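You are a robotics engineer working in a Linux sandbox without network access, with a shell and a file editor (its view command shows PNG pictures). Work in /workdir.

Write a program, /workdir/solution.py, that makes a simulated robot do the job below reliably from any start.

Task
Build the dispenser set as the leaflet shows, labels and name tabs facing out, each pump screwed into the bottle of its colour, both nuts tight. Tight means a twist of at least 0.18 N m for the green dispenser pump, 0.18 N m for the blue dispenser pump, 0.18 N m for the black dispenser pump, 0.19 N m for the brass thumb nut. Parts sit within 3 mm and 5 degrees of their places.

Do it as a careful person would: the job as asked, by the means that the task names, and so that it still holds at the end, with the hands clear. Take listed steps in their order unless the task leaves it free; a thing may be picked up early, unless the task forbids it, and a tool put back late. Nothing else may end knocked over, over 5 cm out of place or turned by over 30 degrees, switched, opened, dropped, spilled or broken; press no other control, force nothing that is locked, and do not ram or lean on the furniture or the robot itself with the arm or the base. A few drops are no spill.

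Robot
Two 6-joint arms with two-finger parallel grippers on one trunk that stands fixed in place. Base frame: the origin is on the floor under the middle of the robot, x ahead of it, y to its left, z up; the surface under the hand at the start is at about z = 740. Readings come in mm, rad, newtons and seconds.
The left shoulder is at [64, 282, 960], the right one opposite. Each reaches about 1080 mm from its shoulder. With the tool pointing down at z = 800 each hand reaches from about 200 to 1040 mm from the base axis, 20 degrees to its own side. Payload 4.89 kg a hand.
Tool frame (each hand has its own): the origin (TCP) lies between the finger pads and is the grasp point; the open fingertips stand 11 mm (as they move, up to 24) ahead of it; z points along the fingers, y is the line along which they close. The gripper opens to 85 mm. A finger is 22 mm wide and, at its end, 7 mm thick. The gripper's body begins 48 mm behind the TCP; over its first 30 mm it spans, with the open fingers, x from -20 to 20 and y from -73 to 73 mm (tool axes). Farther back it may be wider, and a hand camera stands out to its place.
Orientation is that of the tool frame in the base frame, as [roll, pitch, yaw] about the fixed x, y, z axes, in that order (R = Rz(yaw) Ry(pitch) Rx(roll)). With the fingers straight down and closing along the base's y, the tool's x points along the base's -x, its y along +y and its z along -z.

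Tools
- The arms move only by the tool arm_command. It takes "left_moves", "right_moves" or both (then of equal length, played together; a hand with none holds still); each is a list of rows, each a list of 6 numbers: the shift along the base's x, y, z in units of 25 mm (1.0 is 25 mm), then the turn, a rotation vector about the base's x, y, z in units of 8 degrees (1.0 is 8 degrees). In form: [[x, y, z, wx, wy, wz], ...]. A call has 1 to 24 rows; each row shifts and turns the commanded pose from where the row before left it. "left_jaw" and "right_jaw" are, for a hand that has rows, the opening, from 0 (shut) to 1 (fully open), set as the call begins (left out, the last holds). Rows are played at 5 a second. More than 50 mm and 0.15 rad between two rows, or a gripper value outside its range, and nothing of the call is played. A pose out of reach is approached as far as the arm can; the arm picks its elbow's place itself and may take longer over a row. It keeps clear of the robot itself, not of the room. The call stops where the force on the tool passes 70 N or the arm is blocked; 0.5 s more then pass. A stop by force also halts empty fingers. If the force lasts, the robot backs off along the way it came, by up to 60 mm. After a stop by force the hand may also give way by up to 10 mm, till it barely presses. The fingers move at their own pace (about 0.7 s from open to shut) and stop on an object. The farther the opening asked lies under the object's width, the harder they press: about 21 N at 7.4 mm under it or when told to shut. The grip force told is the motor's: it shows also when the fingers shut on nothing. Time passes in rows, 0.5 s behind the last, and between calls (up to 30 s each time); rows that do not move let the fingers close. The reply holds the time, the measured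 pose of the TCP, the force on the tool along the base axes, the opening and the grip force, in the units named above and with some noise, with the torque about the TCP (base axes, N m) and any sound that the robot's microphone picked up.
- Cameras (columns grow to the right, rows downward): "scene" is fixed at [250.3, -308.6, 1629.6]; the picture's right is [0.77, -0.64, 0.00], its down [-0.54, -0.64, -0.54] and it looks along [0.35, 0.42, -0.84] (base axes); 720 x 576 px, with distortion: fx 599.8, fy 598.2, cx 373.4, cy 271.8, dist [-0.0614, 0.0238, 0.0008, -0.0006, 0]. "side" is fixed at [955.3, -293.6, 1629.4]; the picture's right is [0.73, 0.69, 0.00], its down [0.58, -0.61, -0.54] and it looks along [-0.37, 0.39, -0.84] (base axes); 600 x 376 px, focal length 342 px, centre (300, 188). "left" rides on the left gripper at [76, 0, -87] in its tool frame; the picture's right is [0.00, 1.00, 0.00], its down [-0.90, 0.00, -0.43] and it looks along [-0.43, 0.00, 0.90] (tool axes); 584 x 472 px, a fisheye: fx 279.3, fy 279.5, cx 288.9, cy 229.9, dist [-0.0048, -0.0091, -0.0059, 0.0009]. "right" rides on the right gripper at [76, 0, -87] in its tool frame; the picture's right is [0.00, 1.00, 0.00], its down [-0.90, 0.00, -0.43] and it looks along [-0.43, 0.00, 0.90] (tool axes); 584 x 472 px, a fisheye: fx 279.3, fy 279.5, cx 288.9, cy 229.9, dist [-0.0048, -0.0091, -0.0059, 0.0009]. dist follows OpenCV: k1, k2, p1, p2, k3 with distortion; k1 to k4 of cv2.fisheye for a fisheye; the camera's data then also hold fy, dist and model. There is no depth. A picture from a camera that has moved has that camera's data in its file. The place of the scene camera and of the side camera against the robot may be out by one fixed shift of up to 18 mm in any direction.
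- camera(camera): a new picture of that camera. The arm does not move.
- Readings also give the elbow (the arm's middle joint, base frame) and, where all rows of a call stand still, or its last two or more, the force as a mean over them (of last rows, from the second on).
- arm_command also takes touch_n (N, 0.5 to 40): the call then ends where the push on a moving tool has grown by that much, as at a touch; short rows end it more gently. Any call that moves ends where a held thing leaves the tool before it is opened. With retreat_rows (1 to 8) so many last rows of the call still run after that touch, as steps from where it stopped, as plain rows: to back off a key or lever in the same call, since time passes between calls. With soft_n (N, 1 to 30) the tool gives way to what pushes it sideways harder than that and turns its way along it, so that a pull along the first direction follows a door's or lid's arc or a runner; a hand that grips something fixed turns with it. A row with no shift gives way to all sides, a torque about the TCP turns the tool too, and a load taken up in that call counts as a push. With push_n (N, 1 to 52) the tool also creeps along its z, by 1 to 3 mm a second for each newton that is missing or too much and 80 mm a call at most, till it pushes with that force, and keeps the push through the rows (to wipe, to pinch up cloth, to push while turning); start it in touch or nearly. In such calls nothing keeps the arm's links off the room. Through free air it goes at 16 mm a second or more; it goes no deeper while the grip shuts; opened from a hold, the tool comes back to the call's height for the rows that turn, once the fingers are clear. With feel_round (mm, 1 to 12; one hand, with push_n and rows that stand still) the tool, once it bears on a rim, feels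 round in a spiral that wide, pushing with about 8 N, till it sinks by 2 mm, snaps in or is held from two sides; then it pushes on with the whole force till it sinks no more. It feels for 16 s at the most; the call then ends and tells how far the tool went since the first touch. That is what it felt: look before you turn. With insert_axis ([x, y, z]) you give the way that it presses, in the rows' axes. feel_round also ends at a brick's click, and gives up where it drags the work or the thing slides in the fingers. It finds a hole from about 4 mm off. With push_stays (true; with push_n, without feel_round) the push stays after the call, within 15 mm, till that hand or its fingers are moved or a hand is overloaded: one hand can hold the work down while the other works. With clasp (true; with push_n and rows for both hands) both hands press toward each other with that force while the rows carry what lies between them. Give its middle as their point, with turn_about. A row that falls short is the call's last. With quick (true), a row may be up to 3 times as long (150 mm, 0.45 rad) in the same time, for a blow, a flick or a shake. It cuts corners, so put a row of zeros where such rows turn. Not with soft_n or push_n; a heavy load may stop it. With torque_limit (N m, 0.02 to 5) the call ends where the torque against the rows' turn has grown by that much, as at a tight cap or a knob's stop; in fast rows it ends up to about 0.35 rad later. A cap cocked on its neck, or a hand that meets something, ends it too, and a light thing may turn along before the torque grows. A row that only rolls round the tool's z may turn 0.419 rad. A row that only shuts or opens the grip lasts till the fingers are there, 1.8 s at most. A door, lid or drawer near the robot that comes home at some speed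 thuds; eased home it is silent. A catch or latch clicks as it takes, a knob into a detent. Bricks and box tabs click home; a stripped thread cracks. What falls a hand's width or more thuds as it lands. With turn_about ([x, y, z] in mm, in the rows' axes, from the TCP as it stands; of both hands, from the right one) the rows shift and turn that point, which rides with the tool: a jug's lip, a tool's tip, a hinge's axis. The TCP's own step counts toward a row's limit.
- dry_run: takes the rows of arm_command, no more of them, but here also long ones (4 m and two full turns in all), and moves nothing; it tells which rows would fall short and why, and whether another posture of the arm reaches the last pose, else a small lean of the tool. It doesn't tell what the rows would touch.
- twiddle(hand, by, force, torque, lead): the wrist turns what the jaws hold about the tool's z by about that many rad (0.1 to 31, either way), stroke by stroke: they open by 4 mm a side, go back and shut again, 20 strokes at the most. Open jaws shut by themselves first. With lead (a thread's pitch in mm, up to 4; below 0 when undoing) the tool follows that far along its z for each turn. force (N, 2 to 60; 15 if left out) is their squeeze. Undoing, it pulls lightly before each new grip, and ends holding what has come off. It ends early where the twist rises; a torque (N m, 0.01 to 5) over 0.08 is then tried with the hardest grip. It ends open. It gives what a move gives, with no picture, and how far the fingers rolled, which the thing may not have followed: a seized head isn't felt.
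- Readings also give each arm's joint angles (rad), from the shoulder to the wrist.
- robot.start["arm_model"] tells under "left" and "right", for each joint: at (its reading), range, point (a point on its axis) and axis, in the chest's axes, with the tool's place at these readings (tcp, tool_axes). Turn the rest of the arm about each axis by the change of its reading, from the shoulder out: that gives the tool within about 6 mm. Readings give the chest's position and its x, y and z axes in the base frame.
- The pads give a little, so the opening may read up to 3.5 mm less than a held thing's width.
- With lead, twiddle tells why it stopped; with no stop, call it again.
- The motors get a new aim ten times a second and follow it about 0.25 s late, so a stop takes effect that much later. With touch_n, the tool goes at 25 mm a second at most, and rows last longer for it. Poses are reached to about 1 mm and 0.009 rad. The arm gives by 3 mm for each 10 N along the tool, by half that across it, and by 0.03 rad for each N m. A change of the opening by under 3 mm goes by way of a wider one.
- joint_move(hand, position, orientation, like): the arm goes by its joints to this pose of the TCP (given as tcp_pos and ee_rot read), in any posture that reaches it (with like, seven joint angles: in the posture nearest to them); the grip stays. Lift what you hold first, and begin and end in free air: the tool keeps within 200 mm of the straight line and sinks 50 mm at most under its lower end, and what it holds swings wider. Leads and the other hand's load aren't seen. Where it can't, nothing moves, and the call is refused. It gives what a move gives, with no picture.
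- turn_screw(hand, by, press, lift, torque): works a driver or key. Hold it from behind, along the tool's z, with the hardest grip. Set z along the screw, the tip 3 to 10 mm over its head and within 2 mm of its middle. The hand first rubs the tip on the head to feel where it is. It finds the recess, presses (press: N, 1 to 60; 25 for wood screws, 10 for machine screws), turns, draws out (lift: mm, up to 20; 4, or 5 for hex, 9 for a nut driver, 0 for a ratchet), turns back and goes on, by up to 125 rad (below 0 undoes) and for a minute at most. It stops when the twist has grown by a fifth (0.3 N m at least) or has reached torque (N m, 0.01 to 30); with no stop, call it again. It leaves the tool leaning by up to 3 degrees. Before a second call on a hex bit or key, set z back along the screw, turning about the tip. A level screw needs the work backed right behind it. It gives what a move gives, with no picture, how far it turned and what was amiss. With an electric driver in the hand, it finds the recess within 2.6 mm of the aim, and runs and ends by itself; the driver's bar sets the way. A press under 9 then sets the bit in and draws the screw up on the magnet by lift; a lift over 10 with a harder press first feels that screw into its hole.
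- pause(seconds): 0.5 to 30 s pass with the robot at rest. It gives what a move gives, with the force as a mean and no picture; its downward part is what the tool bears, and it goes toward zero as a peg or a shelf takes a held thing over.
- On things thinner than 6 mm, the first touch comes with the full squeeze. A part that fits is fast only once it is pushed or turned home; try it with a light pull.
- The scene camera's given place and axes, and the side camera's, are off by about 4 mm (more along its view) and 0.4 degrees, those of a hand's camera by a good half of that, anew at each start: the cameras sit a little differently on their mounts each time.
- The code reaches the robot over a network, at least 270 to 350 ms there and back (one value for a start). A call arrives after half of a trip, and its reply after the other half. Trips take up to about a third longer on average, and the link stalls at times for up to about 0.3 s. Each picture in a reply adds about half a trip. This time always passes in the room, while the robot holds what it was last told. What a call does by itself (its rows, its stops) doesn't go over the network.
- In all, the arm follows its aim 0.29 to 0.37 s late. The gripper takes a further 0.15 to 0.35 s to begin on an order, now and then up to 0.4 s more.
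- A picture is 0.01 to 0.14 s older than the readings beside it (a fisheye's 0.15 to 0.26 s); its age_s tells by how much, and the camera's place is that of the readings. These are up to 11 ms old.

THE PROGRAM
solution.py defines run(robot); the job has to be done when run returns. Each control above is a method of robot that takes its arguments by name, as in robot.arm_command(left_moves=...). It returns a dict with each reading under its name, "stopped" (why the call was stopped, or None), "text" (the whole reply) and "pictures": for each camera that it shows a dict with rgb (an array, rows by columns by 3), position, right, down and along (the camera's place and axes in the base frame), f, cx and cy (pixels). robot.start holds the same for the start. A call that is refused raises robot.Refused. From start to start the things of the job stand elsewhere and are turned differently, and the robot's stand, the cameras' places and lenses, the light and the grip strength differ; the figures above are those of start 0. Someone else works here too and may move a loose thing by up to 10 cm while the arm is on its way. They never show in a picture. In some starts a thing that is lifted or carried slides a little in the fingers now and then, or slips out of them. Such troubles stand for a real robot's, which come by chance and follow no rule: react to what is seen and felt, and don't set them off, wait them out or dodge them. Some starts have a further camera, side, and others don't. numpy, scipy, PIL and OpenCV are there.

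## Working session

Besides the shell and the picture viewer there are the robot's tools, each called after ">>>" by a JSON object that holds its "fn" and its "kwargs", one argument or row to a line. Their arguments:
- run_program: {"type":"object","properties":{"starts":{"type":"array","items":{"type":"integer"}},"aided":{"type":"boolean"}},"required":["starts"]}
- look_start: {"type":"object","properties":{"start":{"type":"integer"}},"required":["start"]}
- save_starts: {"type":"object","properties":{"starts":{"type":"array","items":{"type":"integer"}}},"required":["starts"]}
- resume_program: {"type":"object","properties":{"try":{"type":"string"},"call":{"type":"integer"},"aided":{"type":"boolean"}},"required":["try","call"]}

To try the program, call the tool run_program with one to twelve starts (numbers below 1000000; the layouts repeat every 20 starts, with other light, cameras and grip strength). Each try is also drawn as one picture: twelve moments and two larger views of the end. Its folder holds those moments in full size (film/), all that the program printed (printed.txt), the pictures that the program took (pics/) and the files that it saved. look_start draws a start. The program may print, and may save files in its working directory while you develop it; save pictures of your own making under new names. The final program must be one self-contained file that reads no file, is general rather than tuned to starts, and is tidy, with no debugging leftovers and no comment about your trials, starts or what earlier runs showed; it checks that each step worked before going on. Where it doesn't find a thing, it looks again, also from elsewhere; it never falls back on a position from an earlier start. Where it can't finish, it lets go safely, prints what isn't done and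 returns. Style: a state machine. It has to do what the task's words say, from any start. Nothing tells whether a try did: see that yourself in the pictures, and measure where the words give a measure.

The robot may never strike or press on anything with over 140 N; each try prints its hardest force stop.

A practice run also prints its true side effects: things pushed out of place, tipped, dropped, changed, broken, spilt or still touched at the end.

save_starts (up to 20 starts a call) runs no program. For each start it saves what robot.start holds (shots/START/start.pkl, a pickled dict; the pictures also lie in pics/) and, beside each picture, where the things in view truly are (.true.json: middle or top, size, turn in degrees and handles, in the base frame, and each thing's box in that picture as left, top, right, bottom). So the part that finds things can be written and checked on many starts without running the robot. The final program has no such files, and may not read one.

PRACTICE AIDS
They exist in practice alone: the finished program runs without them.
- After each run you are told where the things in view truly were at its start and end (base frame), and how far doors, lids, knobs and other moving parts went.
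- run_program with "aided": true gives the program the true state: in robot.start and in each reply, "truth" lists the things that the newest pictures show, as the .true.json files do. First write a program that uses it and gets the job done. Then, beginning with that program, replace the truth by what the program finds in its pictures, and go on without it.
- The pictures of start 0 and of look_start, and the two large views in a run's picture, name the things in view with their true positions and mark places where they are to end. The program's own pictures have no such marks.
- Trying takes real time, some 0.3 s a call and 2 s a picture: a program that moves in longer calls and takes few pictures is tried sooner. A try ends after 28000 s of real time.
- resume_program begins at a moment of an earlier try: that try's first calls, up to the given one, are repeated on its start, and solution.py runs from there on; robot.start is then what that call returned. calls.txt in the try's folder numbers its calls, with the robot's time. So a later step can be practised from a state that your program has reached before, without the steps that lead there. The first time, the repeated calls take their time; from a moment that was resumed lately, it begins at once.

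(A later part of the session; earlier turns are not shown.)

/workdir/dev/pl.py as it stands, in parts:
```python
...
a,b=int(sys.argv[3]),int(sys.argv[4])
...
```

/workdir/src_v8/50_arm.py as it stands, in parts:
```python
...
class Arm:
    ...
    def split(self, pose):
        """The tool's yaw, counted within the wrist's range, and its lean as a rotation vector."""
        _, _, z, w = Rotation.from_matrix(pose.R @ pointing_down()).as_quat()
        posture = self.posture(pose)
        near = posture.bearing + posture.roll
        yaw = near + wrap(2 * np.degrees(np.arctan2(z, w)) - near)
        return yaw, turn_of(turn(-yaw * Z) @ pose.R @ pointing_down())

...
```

>>> {"fn": "run_program", "kwargs": {
  "starts": [842,843,844,845,846,847,848,849,850,851,852,853]
}}

```text
start 842: the program ran to its end; ended at 1707 s after 795 calls; force stops 0; side effects: none; picture: runs/034_start842/film.png
truly, at the start (base frame, mm): body wash bottle middle [618.0, 308.0, 804.0], turned 120.0 degrees; green name tab middle [543.0, 217.0, 759.0], turned -90.0 degrees; conditioner bottle middle [744.0, 342.0, 804.0], turned -115.0 degrees; blue name tab middle [583.0, 217.0, 759.0], turned -90.0 degrees; lotion bottle middle [736.0, 217.0, 804.0], turned -38.0 degrees; black name tab middle [503.0, 217.0, 759.0], turned -90.0 degrees; locking bar middle [627.0, 0.0, 756.0], turned -88.0 degrees; drip trough middle [534.0, -31.0, 748.0], turned -89.0 degrees; green dispenser pump middle [862.0, -287.0, 811.0], turned -88.0 degrees; blue dispenser pump middle [722.0, -293.0, 811.0], turned -88.0 degrees; black dispenser pump middle [792.0, -290.0, 811.0], turned -88.0 degrees; brass thumb nut middle [616.0, -234.0, 747.0], turned 153.0 degrees; brass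 thumb nut middle [614.0, -407.0, 747.0], turned 84.0 degrees; blue dispenser pump head middle [722.0, -298.0, 896.0], slid to -0.0 (shut 0.0, open 11.0); tab block middle [543.0, 217.0, 747.0], turned -90.0 degrees; black dispenser pump head middle [792.0, -295.0, 896.0], slid to -0.0 (shut 0.0, open 11.0)
truly, at the end (base frame, mm): body wash bottle middle [785.0, 72.0, 810.0], turned -90.0 degrees; green name tab middle [707.0, 72.0, 776.0], turned -90.0 degrees; conditioner bottle middle [785.0, 0.0, 810.0], turned -90.0 degrees; blue name tab middle [707.0, 0.0, 776.0], turned -90.0 degrees; lotion bottle middle [785.0, -71.0, 810.0], turned -90.0 degrees; black name tab middle [707.0, -72.0, 776.0], turned -90.0 degrees; locking bar middle [785.0, 0.0, 856.0], turned -90.0 degrees; drip trough middle [737.0, 0.0, 774.0], turned -90.0 degrees; green dispenser pump middle [785.0, 72.0, 817.0], turned -89.0 degrees; blue dispenser pump middle [785.0, 0.0, 817.0], turned -89.0 degrees; black dispenser pump middle [785.0, -71.0, 817.0], turned -89.0 degrees; brass thumb nut middle [785.0, 128.0, 865.0], turned 153.0 degrees; brass thumb nut middle [785.0, -128.0, 865.0], turned 67.0 degrees; grid frame middle [565.0, -655.0, 754.0], turned -90.0 degrees; card reader middle [545.0, 510.0, 747.0], turned -94.0 degrees; frame rest middle [565.0, -655.0, 746.0], turned -90.0 degrees
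truly, parts that move: blue dispenser pump head slides from 0 (shut) to 11 (open) mm: -0 at the start, -0 to -0 on the way, -0 at the end; black dispenser pump head slides from 0 (shut) to 11 (open) mm: -0 at the start, -0 to -0 on the way, -0 at the end; green dispenser pump head slides from 0 (shut) to 11 (open) mm: -0 at the start, -0 to -0 on the way, -0 at the end
PICK: the right nut is not where it was
The dispenser set is built.

start 843: the program ran to its end; ended at 1668 s after 742 calls; force stops 0; side effects: none; picture: runs/034_start843/film.png
truly, at the start (base frame, mm): body wash bottle middle [613.0, 441.0, 804.0], turned -28.0 degrees; green name tab middle [575.0, 301.0, 759.0], turned -86.0 degrees; conditioner bottle middle [832.0, 434.0, 804.0], turned -37.0 degrees; blue name tab middle [614.0, 304.0, 759.0], turned -86.0 degrees; lotion bottle middle [737.0, 445.0, 804.0], turned 17.0 degrees; black name tab middle [535.0, 299.0, 759.0], turned -86.0 degrees; locking bar middle [644.0, 87.0, 756.0], turned -90.0 degrees; drip trough middle [563.0, 78.0, 748.0], turned -90.0 degrees; green dispenser pump middle [793.0, -164.0, 811.0], turned -90.0 degrees; blue dispenser pump middle [653.0, -165.0, 811.0], turned -90.0 degrees; black dispenser pump middle [723.0, -165.0, 811.0], turned -90.0 degrees; brass thumb nut middle [525.0, -171.0, 747.0], turned -2.0 degrees; brass thumb nut middle [544.0, -72.0, 747.0], turned 74.0 degrees; blue dispenser pump head middle [653.0, -171.0, 896.0], slid to -0.0 (shut 0.0, open 11.0); black dispenser pump head middle [723.0, -170.0, 896.0], slid to -0.0 (shut 0.0, open 11.0); lever handle middle [744.0, 591.0, 791.0], turned -90.0 degrees
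truly, at the end (base frame, mm): body wash bottle middle [785.0, 171.0, 810.0], turned -90.0 degrees; green name tab middle [707.0, 172.0, 776.0], turned -90.0 degrees; conditioner bottle middle [785.0, 100.0, 810.0], turned -90.0 degrees; blue name tab middle [707.0, 101.0, 776.0], turned -90.0 degrees; lotion bottle middle [785.0, 27.0, 810.0], turned -90.0 degrees; black name tab middle [707.0, 28.0, 776.0], turned -90.0 degrees; locking bar middle [786.0, 100.0, 856.0], turned -90.0 degrees; drip trough middle [738.0, 100.0, 774.0], turned -90.0 degrees; green dispenser pump middle [785.0, 171.0, 817.0], turned -89.0 degrees; blue dispenser pump middle [785.0, 100.0, 817.0], turned -89.0 degrees; black dispenser pump middle [785.0, 27.0, 817.0], turned -90.0 degrees; brass thumb nut middle [785.0, -28.0, 865.0], turned -28.0 degrees; brass thumb nut middle [785.0, 228.0, 865.0], turned 87.0 degrees; card reader middle [545.0, 610.0, 747.0], turned -94.0 degrees; grid frame middle [565.0, -555.0, 754.0], turned -90.0 degrees; frame rest middle [565.0, -555.0, 746.0], turned -90.0 degrees
truly, parts that move: blue dispenser pump head slides from 0 (shut) to 11 (open) mm: -0 at the start, -0 to -0 on the way, -0 at the end; black dispenser pump head slides from 0 (shut) to 11 (open) mm: -0 at the start, -0 to -0 on the way, -0 at the end; green dispenser pump head slides from 0 (shut) to 11 (open) mm: -0 at the start, -0 to -0 on the way, -0 at the end
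The dispenser set is built.

start 844: the program ran to its end; ended at 1791 s after 823 calls; force stops 0; side effects: none; picture: runs/034_start844/film.png
truly, at the start (base frame, mm): body wash bottle middle [666.0, 340.0, 804.0], turned 13.0 degrees; green name tab middle [547.0, 351.0, 759.0], turned -76.0 degrees; conditioner bottle middle [753.0, 424.0, 804.0], turned -57.0 degrees; blue name tab middle [585.0, 361.0, 759.0], turned -76.0 degrees; lotion bottle middle [420.0, 447.0, 804.0], turned -22.0 degrees; black name tab middle [508.0, 341.0, 759.0], turned -76.0 degrees; locking bar middle [515.0, 91.0, 756.0], turned -82.0 degrees; drip trough middle [413.0, 132.0, 748.0], turned -95.0 degrees; green dispenser pump middle [652.0, -158.0, 811.0], turned -92.0 degrees; blue dispenser pump middle [512.0, -152.0, 811.0], turned -92.0 degrees; black dispenser pump middle [582.0, -155.0, 811.0], turned -92.0 degrees; brass thumb nut middle [424.0, -52.0, 747.0], turned 116.0 degrees; brass thumb nut middle [395.0, -112.0, 747.0], turned 2.0 degrees; black dispenser pump head middle [582.0, -160.0, 896.0], slid to -0.0 (shut 0.0, open 11.0); blue dispenser pump head middle [512.0, -157.0, 896.0], slid to -0.0 (shut 0.0, open 11.0); green dispenser pump head middle [652.0, -163.0, 896.0], slid to -0.0 (shut 0.0, open 11.0)
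truly, at the end (base frame, mm): body wash bottle middle [685.0, 171.0, 810.0], turned -90.0 degrees; green name tab middle [607.0, 171.0, 776.0], turned -90.0 degrees; conditioner bottle middle [685.0, 99.0, 810.0], turned -90.0 degrees; blue name tab middle [606.0, 99.0, 776.0], turned -90.0 degrees; lotion bottle middle [684.0, 27.0, 810.0], turned -90.0 degrees; black name tab middle [606.0, 27.0, 776.0], turned -91.0 degrees; locking bar middle [684.0, 99.0, 856.0], turned -90.0 degrees; drip trough middle [637.0, 99.0, 774.0], turned -90.0 degrees; green dispenser pump middle [685.0, 171.0, 817.0], turned -89.0 degrees; blue dispenser pump middle [685.0, 99.0, 817.0], turned -90.0 degrees; black dispenser pump middle [684.0, 27.0, 817.0], turned -90.0 degrees; brass thumb nut middle [685.0, 228.0, 865.0], turned 120.0 degrees; brass thumb nut middle [684.0, -28.0, 865.0], turned -30.0 degrees; card reader middle [445.0, 610.0, 747.0], turned -94.0 degrees; grid frame middle [465.0, -555.0, 754.0], turned -90.0 degrees; frame rest middle [465.0, -555.0, 746.0], turned -90.0 degrees
truly, parts that move: black dispenser pump head slides from 0 (shut) to 11 (open) mm: -0 at the start, -0 to -0 on the way, -0 at the end; blue dispenser pump head slides from 0 (shut) to 11 (open) mm: -0 at the start, -0 to -0 on the way, -0 at the end; green dispenser pump head slides from 0 (shut) to 11 (open) mm: -0 at the start, -0 to -0 on the way, -0 at the end
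PICK: the green bottle is not where it was
PICK: the green name tab is not where it was
The dispenser set is built.

start 845: the program ran to its end; ended at 1684 s after 767 calls; force stops 0; side effects: none; picture: runs/034_start845/film.png
truly, at the start (base frame, mm): body wash bottle middle [708.0, 249.0, 804.0], turned 3.0 degrees; green name tab middle [485.0, 265.0, 759.0], turned -90.0 degrees; conditioner bottle middle [744.0, 339.0, 804.0], turned -155.0 degrees; blue name tab middle [525.0, 265.0, 759.0], turned -90.0 degrees; lotion bottle middle [593.0, 291.0, 804.0], turned -109.0 degrees; black name tab middle [445.0, 265.0, 759.0], turned -90.0 degrees; locking bar middle [535.0, 43.0, 756.0], turned -92.0 degrees; drip trough middle [399.0, 103.0, 748.0], turned 87.0 degrees; green dispenser pump middle [604.0, -305.0, 811.0], turned -97.0 degrees; blue dispenser pump middle [466.0, -287.0, 811.0], turned -97.0 degrees; black dispenser pump middle [535.0, -296.0, 811.0], turned -97.0 degrees; brass thumb nut middle [440.0, -115.0, 747.0], turned 53.0 degrees; brass thumb nut middle [529.0, -136.0, 747.0], turned 116.0 degrees; green dispenser pump head middle [604.0, -310.0, 896.0], slid to -0.0 (shut 0.0, open 11.0); black dispenser pump head middle [534.0, -301.0, 896.0], slid to -0.0 (shut 0.0, open 11.0); blue dispenser pump head middle [465.0, -292.0, 896.0], slid to -0.0 (shut 0.0, open 11.0)
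truly, at the end (base frame, mm): body wash bottle middle [685.0, 121.0, 810.0], turned -90.0 degrees; green name tab middle [606.0, 121.0, 776.0], turned -90.0 degrees; conditioner bottle middle [685.0, 50.0, 810.0], turned -90.0 degrees; blue name tab middle [607.0, 50.0, 776.0], turned -90.0 degrees; lotion bottle middle [685.0, -21.0, 810.0], turned -90.0 degrees; black name tab middle [607.0, -21.0, 776.0], turned -90.0 degrees; locking bar middle [684.0, 49.0, 856.0], turned -90.0 degrees; drip trough middle [637.0, 49.0, 774.0], turned 90.0 degrees; green dispenser pump middle [685.0, 121.0, 817.0], turned -90.0 degrees; blue dispenser pump middle [685.0, 50.0, 817.0], turned -89.0 degrees; black dispenser pump middle [685.0, -21.0, 817.0], turned -93.0 degrees; brass thumb nut middle [685.0, -78.0, 865.0], turned 17.0 degrees; brass thumb nut middle [685.0, 178.0, 865.0], turned 124.0 degrees; grid frame middle [465.0, -605.0, 754.0], turned -90.0 degrees; card reader middle [445.0, 560.0, 747.0], turned -94.0 degrees; frame rest middle [465.0, -605.0, 746.0], turned -90.0 degrees
truly, parts that move: green dispenser pump head slides from 0 (shut) to 11 (open) mm: -0 at the start, -0 to -0 on the way, -0 at the end; black dispenser pump head slides from 0 (shut) to 11 (open) mm: -0 at the start, -0 to -0 on the way, -0 at the end; blue dispenser pump head slides from 0 (shut) to 11 (open) mm: -0 at the start, -0 to -0 on the way, -0 at the end
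The dispenser set is built.

start 846: the program ran to its end; ended at 1731 s after 826 calls; force stops 0; side effects: none; picture: runs/034_start846/film.png
truly, at the start (base frame, mm): body wash bottle middle [485.0, 267.0, 804.0], turned -1.0 degrees; green name tab middle [707.0, 212.0, 759.0], turned -92.0 degrees; conditioner bottle middle [818.0, 329.0, 804.0], turned 86.0 degrees; blue name tab middle [747.0, 210.0, 759.0], turned -92.0 degrees; lotion bottle middle [712.0, 301.0, 804.0], turned -90.0 degrees; black name tab middle [667.0, 213.0, 759.0], turned -92.0 degrees; locking bar middle [641.0, -31.0, 756.0], turned -87.0 degrees; drip trough middle [568.0, 1.0, 748.0], turned -91.0 degrees; green dispenser pump middle [795.0, -275.0, 811.0], turned -90.0 degrees; blue dispenser pump middle [655.0, -275.0, 811.0], turned -90.0 degrees; black dispenser pump middle [725.0, -275.0, 811.0], turned -90.0 degrees; brass thumb nut middle [527.0, -278.0, 747.0], turned 128.0 degrees; brass thumb nut middle [508.0, -219.0, 747.0], turned 134.0 degrees; blue dispenser pump head middle [655.0, -280.0, 896.0], slid to -0.0 (shut 0.0, open 11.0); black dispenser pump head middle [725.0, -280.0, 896.0], slid to -0.0 (shut 0.0, open 11.0); green dispenser pump head middle [795.0, -280.0, 896.0], slid to -0.0 (shut 0.0, open 11.0)
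truly, at the end (base frame, mm): body wash bottle middle [785.0, 72.0, 810.0], turned -90.0 degrees; green name tab middle [707.0, 72.0, 776.0], turned -91.0 degrees; conditioner bottle middle [785.0, 1.0, 810.0], turned -90.0 degrees; blue name tab middle [708.0, 0.0, 776.0], turned -90.0 degrees; lotion bottle middle [785.0, -72.0, 810.0], turned -90.0 degrees; black name tab middle [707.0, -71.0, 776.0], turned -90.0 degrees; locking bar middle [786.0, 0.0, 856.0], turned -90.0 degrees; drip trough middle [738.0, 0.0, 774.0], turned -90.0 degrees; green dispenser pump middle [785.0, 72.0, 817.0], turned -92.0 degrees; blue dispenser pump middle [785.0, 1.0, 817.0], turned -89.0 degrees; black dispenser pump middle [785.0, -72.0, 817.0], turned -90.0 degrees; brass thumb nut middle [785.0, -128.0, 865.0], turned 114.0 degrees; brass thumb nut middle [785.0, 128.0, 865.0], turned 137.0 degrees; grid frame middle [565.0, -655.0, 754.0], turned -90.0 degrees; card reader middle [545.0, 510.0, 747.0], turned -94.0 degrees; frame rest middle [565.0, -655.0, 746.0], turned -90.0 degrees
truly, parts that move: blue dispenser pump head slides from 0 (shut) to 11 (open) mm: -0 at the start, -0 to -0 on the way, -0 at the end; black dispenser pump head slides from 0 (shut) to 11 (open) mm: -0 at the start, -0 to -0 on the way, -0 at the end; green dispenser pump head slides from 0 (shut) to 11 (open) mm: -0 at the start, -0 to -0 on the way, -0 at the end
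The dispenser set is built.

start 847: the program ran to its end; ended at 1818 s after 817 calls; force stops 0; side effects: none; picture: runs/034_start847/film.png
truly, at the start (base frame, mm): body wash bottle middle [740.0, 246.0, 804.0], turned -8.0 degrees; green name tab middle [557.0, 123.0, 759.0], turned -95.0 degrees; conditioner bottle middle [647.0, 218.0, 804.0], turned 74.0 degrees; blue name tab middle [597.0, 120.0, 759.0], turned -95.0 degrees; lotion bottle middle [899.0, 260.0, 804.0], turned -154.0 degrees; black name tab middle [517.0, 126.0, 759.0], turned -95.0 degrees; locking bar middle [642.0, -90.0, 756.0], turned -92.0 degrees; drip trough middle [532.0, -99.0, 748.0], turned 98.0 degrees; green dispenser pump middle [838.0, -373.0, 811.0], turned -90.0 degrees; blue dispenser pump middle [698.0, -375.0, 811.0], turned -90.0 degrees; black dispenser pump middle [768.0, -374.0, 811.0], turned -90.0 degrees; brass thumb nut middle [649.0, -490.0, 747.0], turned 63.0 degrees; brass thumb nut middle [751.0, -480.0, 747.0], turned -153.0 degrees; blue dispenser pump head middle [698.0, -380.0, 896.0], slid to -0.0 (shut 0.0, open 11.0); black dispenser pump head middle [768.0, -379.0, 896.0], slid to -0.0 (shut 0.0, open 11.0); tab block middle [557.0, 123.0, 747.0], turned -95.0 degrees
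truly, at the end (base frame, mm): body wash bottle middle [785.0, -28.0, 810.0], turned -90.0 degrees; green name tab middle [708.0, -28.0, 776.0], turned -90.0 degrees; conditioner bottle middle [785.0, -99.0, 810.0], turned -90.0 degrees; blue name tab middle [707.0, -99.0, 776.0], turned -90.0 degrees; lotion bottle middle [785.0, -173.0, 810.0], turned -90.0 degrees; black name tab middle [707.0, -172.0, 776.0], turned -90.0 degrees; locking bar middle [785.0, -100.0, 856.0], turned -90.0 degrees; drip trough middle [737.0, -100.0, 774.0], turned 90.0 degrees; green dispenser pump middle [785.0, -28.0, 817.0], turned -87.0 degrees; blue dispenser pump middle [785.0, -99.0, 817.0], turned -89.0 degrees; black dispenser pump middle [785.0, -173.0, 817.0], turned -88.0 degrees; brass thumb nut middle [785.0, -228.0, 865.0], turned -27.0 degrees; brass thumb nut middle [785.0, 28.0, 865.0], turned -140.0 degrees; lock cover middle [560.0, 710.0, 754.0], turned -89.0 degrees; switch module middle [590.0, -580.0, 757.0], turned -87.0 degrees; grid frame middle [565.0, -755.0, 754.0], turned -90.0 degrees
truly, parts that move: blue dispenser pump head slides from 0 (shut) to 11 (open) mm: -0 at the start, -0 to -0 on the way, -0 at the end; black dispenser pump head slides from 0 (shut) to 11 (open) mm: -0 at the start, -0 to -0 on the way, -0 at the end; green dispenser pump head slides from 0 (shut) to 11 (open) mm: -0 at the start, -0 to -0 on the way, -0 at the end
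PICK: the right nut is not where it was
The dispenser set is built.

start 848: the program ran to its end; ended at 1826 s after 834 calls; force stops 0; side effects: none; picture: runs/034_start848/film.png
truly, at the start (base frame, mm): body wash bottle middle [810.0, 113.0, 804.0], turned -93.0 degrees; green name tab middle [698.0, 193.0, 759.0], turned -96.0 degrees; conditioner bottle middle [791.0, 285.0, 804.0], turned -71.0 degrees; blue name tab middle [738.0, 189.0, 759.0], turned -96.0 degrees; lotion bottle middle [697.0, 99.0, 804.0], turned -11.0 degrees; black name tab middle [658.0, 197.0, 759.0], turned -96.0 degrees; locking bar middle [636.0, -87.0, 756.0], turned -86.0 degrees; drip trough middle [550.0, -31.0, 748.0], turned -94.0 degrees; green dispenser pump middle [782.0, -360.0, 811.0], turned -91.0 degrees; blue dispenser pump middle [643.0, -358.0, 811.0], turned -91.0 degrees; black dispenser pump middle [712.0, -359.0, 811.0], turned -91.0 degrees; brass thumb nut middle [482.0, -86.0, 747.0], turned 55.0 degrees; brass thumb nut middle [686.0, -470.0, 747.0], turned -159.0 degrees; blue dispenser pump head middle [643.0, -363.0, 896.0], slid to -0.0 (shut 0.0, open 11.0); black dispenser pump head middle [713.0, -364.0, 896.0], slid to -0.0 (shut 0.0, open 11.0); green dispenser pump head middle [783.0, -365.0, 896.0], slid to -0.0 (shut 0.0, open 11.0)
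truly, at the end (base frame, mm): body wash bottle middle [784.0, -28.0, 810.0], turned -90.0 degrees; green name tab middle [706.0, -29.0, 776.0], turned -90.0 degrees; conditioner bottle middle [784.0, -100.0, 810.0], turned -90.0 degrees; blue name tab middle [707.0, -101.0, 776.0], turned -90.0 degrees; lotion bottle middle [784.0, -173.0, 810.0], turned -90.0 degrees; black name tab middle [707.0, -172.0, 776.0], turned -90.0 degrees; locking bar middle [784.0, -100.0, 856.0], turned -90.0 degrees; drip trough middle [737.0, -100.0, 774.0], turned -90.0 degrees; green dispenser pump middle [784.0, -28.0, 817.0], turned -89.0 degrees; blue dispenser pump middle [784.0, -100.0, 817.0], turned -88.0 degrees; black dispenser pump middle [784.0, -173.0, 817.0], turned -88.0 degrees; brass thumb nut middle [785.0, 28.0, 865.0], turned 18.0 degrees; brass thumb nut middle [784.0, -228.0, 865.0], turned -161.0 degrees; lock cover middle [560.0, 710.0, 754.0], turned -89.0 degrees; switch module middle [590.0, -580.0, 757.0], turned -87.0 degrees; grid frame middle [565.0, -755.0, 754.0], turned -90.0 degrees
truly, parts that move: blue dispenser pump head slides from 0 (shut) to 11 (open) mm: -0 at the start, -0 to -0 on the way, -0 at the end; black dispenser pump head slides from 0 (shut) to 11 (open) mm: -0 at the start, -0 to -0 on the way, -0 at the end; green dispenser pump head slides from 0 (shut) to 11 (open) mm: -0 at the start, -0 to -0 on the way, -0 at the end
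PICK: the left nut is not where it was
The dispenser set is built.

start 849: the program ran to its end; ended at 1745 s after 775 calls; force stops 0; side effects: none; picture: runs/034_start849/film.png
truly, at the start (base frame, mm): body wash bottle middle [661.0, 370.0, 804.0], turned -1.0 degrees; green name tab middle [395.0, 252.0, 759.0], turned -95.0 degrees; conditioner bottle middle [534.0, 359.0, 804.0], turned -172.0 degrees; blue name tab middle [435.0, 248.0, 759.0], turned -95.0 degrees; lotion bottle middle [622.0, 275.0, 804.0], turned 107.0 degrees; black name tab middle [355.0, 256.0, 759.0], turned -95.0 degrees; locking bar middle [465.0, 44.0, 756.0], turned -88.0 degrees; drip trough middle [360.0, 40.0, 748.0], turned -88.0 degrees; green dispenser pump middle [619.0, -228.0, 811.0], turned -87.0 degrees; blue dispenser pump middle [479.0, -236.0, 811.0], turned -87.0 degrees; black dispenser pump middle [549.0, -232.0, 811.0], turned -87.0 degrees; brass thumb nut middle [566.0, -132.0, 747.0], turned 177.0 degrees; brass thumb nut middle [463.0, -147.0, 747.0], turned 78.0 degrees; black dispenser pump head middle [549.0, -237.0, 896.0], slid to -0.0 (shut 0.0, open 11.0); green dispenser pump head middle [619.0, -234.0, 896.0], slid to -0.0 (shut 0.0, open 11.0); blue dispenser pump head middle [480.0, -241.0, 896.0], slid to -0.0 (shut 0.0, open 11.0)
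truly, at the end (base frame, mm): body wash bottle middle [635.0, 123.0, 810.0], turned -90.0 degrees; green name tab middle [557.0, 122.0, 776.0], turned -90.0 degrees; conditioner bottle middle [635.0, 49.0, 810.0], turned -90.0 degrees; blue name tab middle [557.0, 50.0, 776.0], turned -90.0 degrees; lotion bottle middle [635.0, -21.0, 810.0], turned -90.0 degrees; black name tab middle [557.0, -22.0, 776.0], turned -90.0 degrees; locking bar middle [634.0, 51.0, 856.0], turned -90.0 degrees; drip trough middle [588.0, 51.0, 774.0], turned -90.0 degrees; green dispenser pump middle [635.0, 123.0, 817.0], turned -89.0 degrees; blue dispenser pump middle [635.0, 49.0, 817.0], turned -87.0 degrees; black dispenser pump middle [635.0, -21.0, 817.0], turned -89.0 degrees; brass thumb nut middle [635.0, 178.0, 865.0], turned 173.0 degrees; brass thumb nut middle [635.0, -78.0, 865.0], turned 68.0 degrees; grid frame middle [415.0, -605.0, 754.0], turned -90.0 degrees; card reader middle [395.0, 560.0, 747.0], turned -94.0 degrees; frame rest middle [415.0, -605.0, 746.0], turned -90.0 degrees
truly, parts that move: black dispenser pump head slides from 0 (shut) to 11 (open) mm: -0 at the start, -0 to -0 on the way, -0 at the end; green dispenser pump head slides from 0 (shut) to 11 (open) mm: -0 at the start, -0 to -0 on the way, -0 at the end; blue dispenser pump head slides from 0 (shut) to 11 (open) mm: -0 at the start, -0 to -0 on the way, -0 at the end
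PLACE: the left arm was stopped in row 17 (left hand): the held thing left the tool
The dispenser set is built.

start 850: the program ran to its end; ended at 1784 s after 815 calls; force stops 0; side effects: none; picture: runs/034_start850/film.png
truly, at the start (base frame, mm): body wash bottle middle [733.0, 432.0, 804.0], turned -29.0 degrees; green name tab middle [523.0, 296.0, 759.0], turned -88.0 degrees; conditioner bottle middle [834.0, 372.0, 804.0], turned 115.0 degrees; blue name tab middle [563.0, 298.0, 759.0], turned -88.0 degrees; lotion bottle middle [718.0, 244.0, 804.0], turned 75.0 degrees; black name tab middle [483.0, 295.0, 759.0], turned -88.0 degrees; locking bar middle [581.0, -54.0, 756.0], turned -90.0 degrees; drip trough middle [470.0, -3.0, 748.0], turned 87.0 degrees; green dispenser pump middle [813.0, -236.0, 811.0], turned -91.0 degrees; blue dispenser pump middle [673.0, -233.0, 811.0], turned -91.0 degrees; black dispenser pump middle [743.0, -235.0, 811.0], turned -91.0 degrees; brass thumb nut middle [500.0, -277.0, 747.0], turned -11.0 degrees; brass thumb nut middle [449.0, -233.0, 747.0], turned -159.0 degrees; blue dispenser pump head middle [673.0, -238.0, 896.0], slid to -0.0 (shut 0.0, open 11.0); black dispenser pump head middle [743.0, -240.0, 896.0], slid to -0.0 (shut 0.0, open 11.0); green dispenser pump head middle [813.0, -241.0, 896.0], slid to -0.0 (shut 0.0, open 11.0)
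truly, at the end (base frame, mm): body wash bottle middle [734.0, 123.0, 810.0], turned -92.0 degrees; green name tab middle [657.0, 122.0, 776.0], turned -89.0 degrees; conditioner bottle middle [735.0, 49.0, 810.0], turned -90.0 degrees; blue name tab middle [657.0, 50.0, 776.0], turned -90.0 degrees; lotion bottle middle [734.0, -23.0, 810.0], turned -90.0 degrees; black name tab middle [657.0, -22.0, 776.0], turned -90.0 degrees; locking bar middle [735.0, 50.0, 856.0], turned -90.0 degrees; drip trough middle [687.0, 50.0, 774.0], turned 90.0 degrees; green dispenser pump middle [734.0, 123.0, 817.0], turned -93.0 degrees; blue dispenser pump middle [735.0, 49.0, 817.0], turned -91.0 degrees; black dispenser pump middle [734.0, -23.0, 817.0], turned -90.0 degrees; brass thumb nut middle [734.0, -78.0, 865.0], turned -24.0 degrees; brass thumb nut middle [735.0, 178.0, 865.0], turned -149.0 degrees; card reader middle [495.0, 560.0, 747.0], turned -94.0 degrees; grid frame middle [515.0, -605.0, 754.0], turned -90.0 degrees; frame rest middle [515.0, -605.0, 746.0], turned -90.0 degrees
truly, parts that move: blue dispenser pump head slides from 0 (shut) to 11 (open) mm: -0 at the start, -0 to -0 on the way, -0 at the end; black dispenser pump head slides from 0 (shut) to 11 (open) mm: -0 at the start, -0 to -0 on the way, -0 at the end; green dispenser pump head slides from 0 (shut) to 11 (open) mm: -0 at the start, -0 to -0 on the way, -0 at the end
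PICK: the drip trough is not where it was
PICK: the blue name tab is not where it was
The dispenser set is built.

start 851: the program ran to its end; ended at 1765 s after 835 calls; force stops 0; side effects: none; picture: runs/034_start851/film.png
truly, at the start (base frame, mm): body wash bottle middle [537.0, 282.0, 804.0], turned -114.0 degrees; green name tab middle [393.0, 186.0, 759.0], turned -81.0 degrees; conditioner bottle middle [740.0, 316.0, 804.0], turned -67.0 degrees; blue name tab middle [432.0, 192.0, 759.0], turned -81.0 degrees; lotion bottle middle [572.0, 201.0, 804.0], turned 176.0 degrees; black name tab middle [353.0, 180.0, 759.0], turned -81.0 degrees; locking bar middle [485.0, -42.0, 756.0], turned -90.0 degrees; drip trough middle [409.0, -9.0, 748.0], turned -94.0 degrees; green dispenser pump middle [661.0, -296.0, 811.0], turned -93.0 degrees; blue dispenser pump middle [521.0, -290.0, 811.0], turned -93.0 degrees; black dispenser pump middle [591.0, -293.0, 811.0], turned -93.0 degrees; brass thumb nut middle [423.0, -218.0, 747.0], turned 37.0 degrees; brass thumb nut middle [366.0, -186.0, 747.0], turned -159.0 degrees; blue dispenser pump head middle [521.0, -295.0, 896.0], slid to -0.0 (shut 0.0, open 11.0); black dispenser pump head middle [591.0, -298.0, 896.0], slid to -0.0 (shut 0.0, open 11.0); green dispenser pump head middle [661.0, -301.0, 896.0], slid to -0.0 (shut 0.0, open 11.0)
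truly, at the end (base frame, mm): body wash bottle middle [635.0, 72.0, 810.0], turned -91.0 degrees; green name tab middle [557.0, 73.0, 776.0], turned -90.0 degrees; conditioner bottle middle [634.0, 1.0, 810.0], turned -90.0 degrees; blue name tab middle [557.0, 0.0, 776.0], turned -91.0 degrees; lotion bottle middle [635.0, -72.0, 810.0], turned -90.0 degrees; black name tab middle [557.0, -71.0, 776.0], turned -90.0 degrees; locking bar middle [635.0, -1.0, 856.0], turned -90.0 degrees; drip trough middle [587.0, 1.0, 774.0], turned -90.0 degrees; green dispenser pump middle [635.0, 72.0, 817.0], turned -93.0 degrees; blue dispenser pump middle [634.0, 1.0, 817.0], turned -92.0 degrees; black dispenser pump middle [635.0, -72.0, 817.0], turned -88.0 degrees; brass thumb nut middle [635.0, 128.0, 865.0], turned 41.0 degrees; brass thumb nut middle [634.0, -128.0, 865.0], turned -168.0 degrees; grid frame middle [415.0, -655.0, 754.0], turned -90.0 degrees; clutch motor middle [460.0, 585.0, 750.0], turned -84.0 degrees; frame rest middle [415.0, -655.0, 746.0], turned -90.0 degrees
truly, parts that move: blue dispenser pump head slides from 0 (shut) to 11 (open) mm: -0 at the start, -0 to -0 on the way, -0 at the end; black dispenser pump head slides from 0 (shut) to 11 (open) mm: -0 at the start, -0 to -0 on the way, -0 at the end; green dispenser pump head slides from 0 (shut) to 11 (open) mm: -0 at the start, -0 to -0 on the way, -0 at the end
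PICK: the left nut is not where it was
The dispenser set is built.

start 852: the program ran to its end; ended at 2031 s after 901 calls; force stops 0; side effects: none; picture: runs/034_start852/film.png
truly, at the start (base frame, mm): body wash bottle middle [812.0, 179.0, 804.0], turned 113.0 degrees; green name tab middle [656.0, 161.0, 759.0], turned -97.0 degrees; conditioner bottle middle [828.0, 265.0, 804.0], turned -172.0 degrees; blue name tab middle [696.0, 157.0, 759.0], turned -97.0 degrees; lotion bottle middle [600.0, 289.0, 804.0], turned -99.0 degrees; black name tab middle [616.0, 166.0, 759.0], turned -97.0 degrees; locking bar middle [659.0, -116.0, 756.0], turned -88.0 degrees; drip trough middle [566.0, -36.0, 748.0], turned -95.0 degrees; green dispenser pump middle [842.0, -329.0, 811.0], turned -91.0 degrees; blue dispenser pump middle [702.0, -326.0, 811.0], turned -91.0 degrees; black dispenser pump middle [772.0, -328.0, 811.0], turned -91.0 degrees; brass thumb nut middle [569.0, -193.0, 747.0], turned 52.0 degrees; brass thumb nut middle [755.0, -242.0, 747.0], turned -161.0 degrees; blue dispenser pump head middle [702.0, -332.0, 896.0], slid to -0.0 (shut 0.0, open 11.0); black dispenser pump head middle [772.0, -333.0, 896.0], slid to -0.0 (shut 0.0, open 11.0); tab block middle [656.0, 161.0, 747.0], turned -97.0 degrees
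truly, at the end (base frame, mm): body wash bottle middle [836.0, 23.0, 810.0], turned -90.0 degrees; green name tab middle [758.0, 22.0, 776.0], turned -90.0 degrees; conditioner bottle middle [835.0, -49.0, 810.0], turned -89.0 degrees; blue name tab middle [757.0, -50.0, 776.0], turned -91.0 degrees; lotion bottle middle [835.0, -122.0, 810.0], turned -90.0 degrees; black name tab middle [757.0, -122.0, 776.0], turned -90.0 degrees; locking bar middle [835.0, -50.0, 856.0], turned -90.0 degrees; drip trough middle [787.0, -49.0, 774.0], turned -90.0 degrees; green dispenser pump middle [836.0, 23.0, 817.0], turned -87.0 degrees; blue dispenser pump middle [835.0, -49.0, 817.0], turned -86.0 degrees; black dispenser pump middle [835.0, -122.0, 817.0], turned -89.0 degrees; brass thumb nut middle [835.0, -178.0, 865.0], turned 71.0 degrees; brass thumb nut middle [835.0, 78.0, 865.0], turned -102.0 degrees; grid frame middle [615.0, -705.0, 754.0], turned -90.0 degrees; card reader middle [595.0, 460.0, 747.0], turned -94.0 degrees; switch module middle [640.0, -530.0, 757.0], turned -87.0 degrees
truly, parts that move: blue dispenser pump head slides from 0 (shut) to 11 (open) mm: -0 at the start, -0 to -0 on the way, -0 at the end; black dispenser pump head slides from 0 (shut) to 11 (open) mm: -0 at the start, -0 to -0 on the way, -0 at the end; green dispenser pump head slides from 0 (shut) to 11 (open) mm: -0 at the start, -0 to -0 on the way, -0 at the end
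PLACE: the right arm was stopped in row 8 (right hand): the held thing left the tool
PICK: the drip trough is not where it was
The dispenser set is built.

start 853: the program ran to its end; ended at 1992 s after 922 calls; force stops 0; side effects: none; picture: runs/034_start853/film.png
truly, at the start (base frame, mm): body wash bottle middle [546.0, 411.0, 804.0], turned 17.0 degrees; green name tab middle [527.0, 273.0, 759.0], turned -82.0 degrees; conditioner bottle middle [692.0, 385.0, 804.0], turned 71.0 degrees; blue name tab middle [566.0, 279.0, 759.0], turned -82.0 degrees; lotion bottle middle [645.0, 261.0, 804.0], turned -133.0 degrees; black name tab middle [487.0, 267.0, 759.0], turned -82.0 degrees; locking bar middle [525.0, 49.0, 756.0], turned -97.0 degrees; drip trough middle [425.0, 61.0, 748.0], turned -100.0 degrees; green dispenser pump middle [684.0, -249.0, 811.0], turned -95.0 degrees; blue dispenser pump middle [545.0, -237.0, 811.0], turned -95.0 degrees; black dispenser pump middle [615.0, -243.0, 811.0], turned -95.0 degrees; brass thumb nut middle [439.0, -197.0, 747.0], turned -126.0 degrees; brass thumb nut middle [638.0, -153.0, 747.0], turned -113.0 degrees; blue dispenser pump head middle [545.0, -242.0, 896.0], slid to -0.0 (shut 0.0, open 11.0); black dispenser pump head middle [614.0, -248.0, 896.0], slid to -0.0 (shut 0.0, open 11.0); green dispenser pump head middle [684.0, -255.0, 896.0], slid to -0.0 (shut 0.0, open 11.0)
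truly, at the end (base frame, mm): body wash bottle middle [684.0, 120.0, 810.0], turned -92.0 degrees; green name tab middle [607.0, 121.0, 776.0], turned -90.0 degrees; conditioner bottle middle [684.0, 48.0, 810.0], turned -90.0 degrees; blue name tab middle [606.0, 49.0, 776.0], turned -90.0 degrees; lotion bottle middle [684.0, -22.0, 810.0], turned -91.0 degrees; black name tab middle [606.0, -22.0, 776.0], turned -90.0 degrees; locking bar middle [685.0, 48.0, 856.0], turned -90.0 degrees; drip trough middle [637.0, 50.0, 774.0], turned -90.0 degrees; green dispenser pump middle [684.0, 120.0, 817.0], turned -89.0 degrees; blue dispenser pump middle [684.0, 48.0, 817.0], turned -88.0 degrees; black dispenser pump middle [684.0, -22.0, 817.0], turned -89.0 degrees; brass thumb nut middle [684.0, -79.0, 865.0], turned -143.0 degrees; brass thumb nut middle [685.0, 177.0, 865.0], turned -104.0 degrees; grid frame middle [465.0, -605.0, 754.0], turned -90.0 degrees; card reader middle [445.0, 560.0, 747.0], turned -94.0 degrees; frame rest middle [465.0, -605.0, 746.0], turned -90.0 degrees
truly, parts that move: blue dispenser pump head slides from 0 (shut) to 11 (open) mm: -0 at the start, -0 to -0 on the way, -0 at the end; black dispenser pump head slides from 0 (shut) to 11 (open) mm: -0 at the start, -0 to -0 on the way, -0 at the end; green dispenser pump head slides from 0 (shut) to 11 (open) mm: -0 at the start, -0 to -0 on the way, -0 at the end
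PLACE: the right nut does not go in
The dispenser set is built.
```

View /workdir/runs/034_start853/film.png

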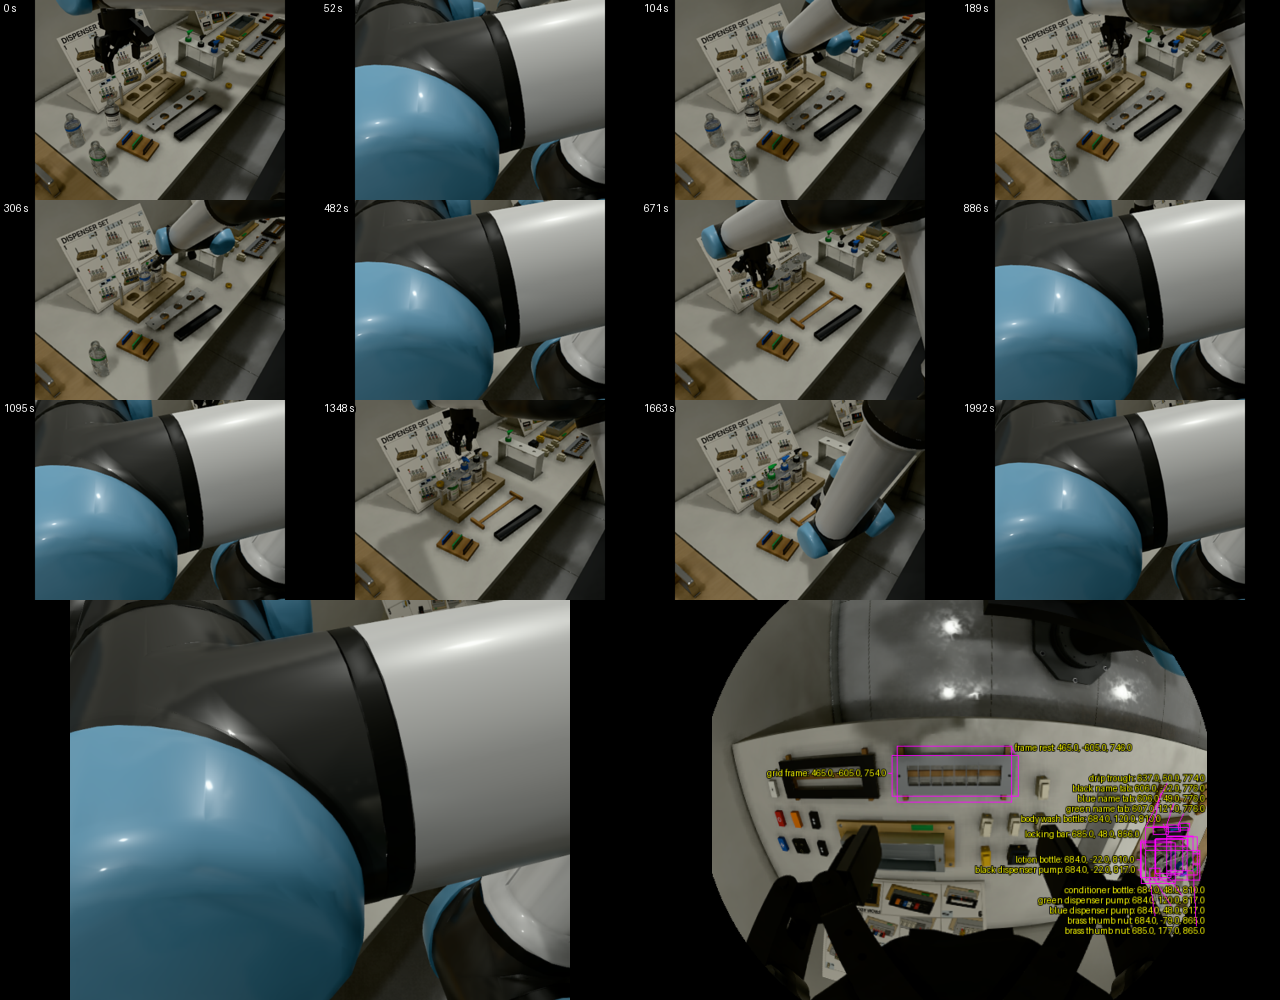

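```bash
cd /workdir; cat dev/pl.py dev/mont.py; ls runs/034_start853 runs/034_start853/pics | head -20; head -5 runs/034_start853/calls.txt
```

```text
import sys,json,glob,numpy as np
d=glob.glob(f'/workdir/runs/{sys.argv[1]}_start{sys.argv[2]}')[0]
a,b=int(sys.argv[3]),int(sys.argv[4])
fs=[f for f in sorted(glob.glob(d+'/pics/*.json'),key=lambda f:int(f.split('/')[-1].split('_')[0])) if 'true' not in f and '/000_' not in f]
k=0; t0=0
for l in open(d+'/calls.txt'):
    n,t,_,what=l.split()[:4]; s=''
    if what=='camera':
        j=json.load(open(fs[k])); s=f"{fs[k].split('/')[-1][:-5]} {np.round(j['position'])} {np.round(j['along'],2)}"; k+=1
    if a<=int(n)<=b and what!='pause': print(f'{n}:{float(t)-t0:.1f}',s,end='\n' if s else '')
    t0=float(t)
import sys,glob,cv2,numpy as np
cols=int(sys.argv[1]); d=glob.glob(f'/workdir/runs/{sys.argv[2]}_start{sys.argv[3]}')[0]
ims=[]
for n in sys.argv[4:]:
    f=[f for f in glob.glob(f'{d}/pics/{int(n):03d}_*.png')][0]; im=cv2.resize(cv2.imread(f),(584,472)); cv2.putText(im,f.split('/')[-1],(5,20),0,.6,(0,255,255),2); ims.append(im)
while len(ims)%cols: ims.append(ims[0]*0)
cv2.imwrite('/workdir/v/a.png',np.vstack([np.hstack(ims[i:i+cols]) for i in range(0,len(ims),cols)]))
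runs/034_start853:
calls.txt
film
film.png
pics
printed.txt
solution.py

runs/034_start853/pics:
000_left.json
000_left.png
000_right.json
000_right.png
000_scene.json
000_scene.png
000_side.json
000_side.png
002_left.json
002_left.png
004_right.json
1 1.2 s pause
2 1.6 s camera
3 3.2 s pause
4 3.6 s camera
5 9.9 s arm_command
```

```bash
cd /workdir; cat > dev/ends.py <<'E'
import sys,glob,cv2,numpy as np
ims=[]
for d in sorted(glob.glob(f'/workdir/runs/{sys.argv[1]}_start*')):
    fs=sorted(glob.glob(d+'/pics/*.png'),key=lambda f:int(f.split('/')[-1].split('_')[0]))
    im=cv2.imread(fs[-2])[110:340,130:450]; im=cv2.resize(im,None,fx=1.35,fy=1.35,interpolation=cv2.INTER_CUBIC); cv2.putText(im,d.split('start')[-1],(5,20),0,.6,(0,255,255),2); ims.append(im)
while len(ims)%4: ims.append(ims[0]*0)
cv2.imwrite('/workdir/v/a.png',np.vstack([np.hstack(ims[i:i+4]) for i in range(0,len(ims),4)]))
E
python3 dev/ends.py 034; python3 dev/pl.py 034 853 240 440 | cut -c1-900
```

```text
240:0.4 282_left [ 612.  191. 1011.] [ 0.42 -0.08 -0.9 ]
241:6.6 242:1.2 243:2.4 244:1.6 245:2.3 246:1.2 247:4.2 248:2.4 249:4.0 250:1.6 251:2.2 252:4.4 253:2.1 254:4.1 255:2.2 256:4.4 257:2.0 258:4.0 259:2.0 260:4.4 261:2.4 262:4.1 263:1.6 264:2.2 265:4.4 266:1.9 267:4.1 268:1.7 269:2.3 270:4.4 271:2.0 272:4.0 273:2.0 274:2.6 275:5.6 276:4.6 277:1.8 278:1.6 279:1.6 280:1.6 281:1.6 282:1.6 283:1.7 284:1.6 285:1.6 286:1.6 287:1.6 288:2.0 289:2.0 290:1.4 291:2.6 293:0.5 339_left [ 604.  259. 1032.] [ 0.51 -0.5  -0.7 ]
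294:3.0 296:0.4 342_left [ 571.  178. 1032.] [ 0.71 -0.01 -0.7 ]
297:3.2 299:0.4 345_left [ 604.   98. 1032.] [ 0.5   0.51 -0.7 ]
300:6.6 302:0.4 348_left [ 389. -140.  886.] [ 0.29 -0.32 -0.9 ]
303:1.6 304:2.1 305:2.2 306:1.4 307:9.0 308:3.4 310:0.3 357_left [ 618.  -40. 1026.] [ 0.37 -0.22 -0.9 ]
311:1.6 312:2.8 313:1.6 314:2.0 315:5.8 316:1.4 317:1.6 318:1.6 319:1.6 320:1.6 321:1.4 322:1.6 323:1.7 324:1.5 325:1.7 326:1.4 327:1.7 328:6.7 329:1.4 330:1.6 331:1.7 332:1.5 333:1.6 334:1.6 335:1.5 336:1.7 337:1.4 338:1.9 339:6.7 340:1.4 341:1.5 342:1.8 343:1.4 344:1.7 345:1.6 346:1.3 347:1.9 348:1.7 349:2.3 350:6.6 352:0.3 401_left [421.  91. 902.] [ 0.37 -0.21 -0.9 ]
353:3.6 354:1.9 355:2.0 356:2.2 357:2.9 359:0.4 408_left [543. 132. 930.] [ 0.79 -0.45 -0.41]
360:2.8 362:0.4 411_left [522.  50. 931.] [ 0.91 -0.   -0.41]
363:2.8 365:0.4 414_left [543. -31. 930.] [ 0.79  0.45 -0.41]
366:1.8 367:5.2 369:0.3 419_left [486. 136. 936.] [-0.   -0.58 -0.81]
370:4.2 372:0.3 422_left [403.  52. 934.] [ 0.58 -0.   -0.82]
373:4.6 375:0.3 425_left [488. -33. 934.] [ 0.    0.58 -0.82]
376:8.0 377:5.9 378:1.6 380:0.4 430_right [426.   3. 887.] [ 0.33  0.27 -0.9 ]
381:1.9 382:1.9 383:1.7 384:2.2 385:1.4 386:9.7 387:3.4 389:0.4 440_right [ 613. -105. 1024.] [ 0.41  0.15 -0.9 ]
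390:1.5 391:2.4 392:1.7 393:1.9 394:2.1 395:2.0 397:0.4 448_right [ 614. -104. 1010.] [ 0.41  0.15 -0.9 ]
398:6.4 399:1.3 400:2.4 401:2.2 402:1.2 403:4.2 404:2.1 405:4.1 406:1.6 407:2.1 408:4.5 409:2.2 410:4.1 411:1.7 412:2.3 413:4.4 414:2.2 415:4.0 416:1.6 417:2.0 418:4.4 419:1.8 420:4.0 421:2.0 422:4.5 423:2.7 424:4.0 425:1.6 426:1.5 427:2.0 428:4.4 429:2.5 430:4.0 431:2.1 432:2.6 433:5.6 434:3.6 435:1.8 436:1.3 437:1.8 438:1.6 439:1.6 440:1.6 
```

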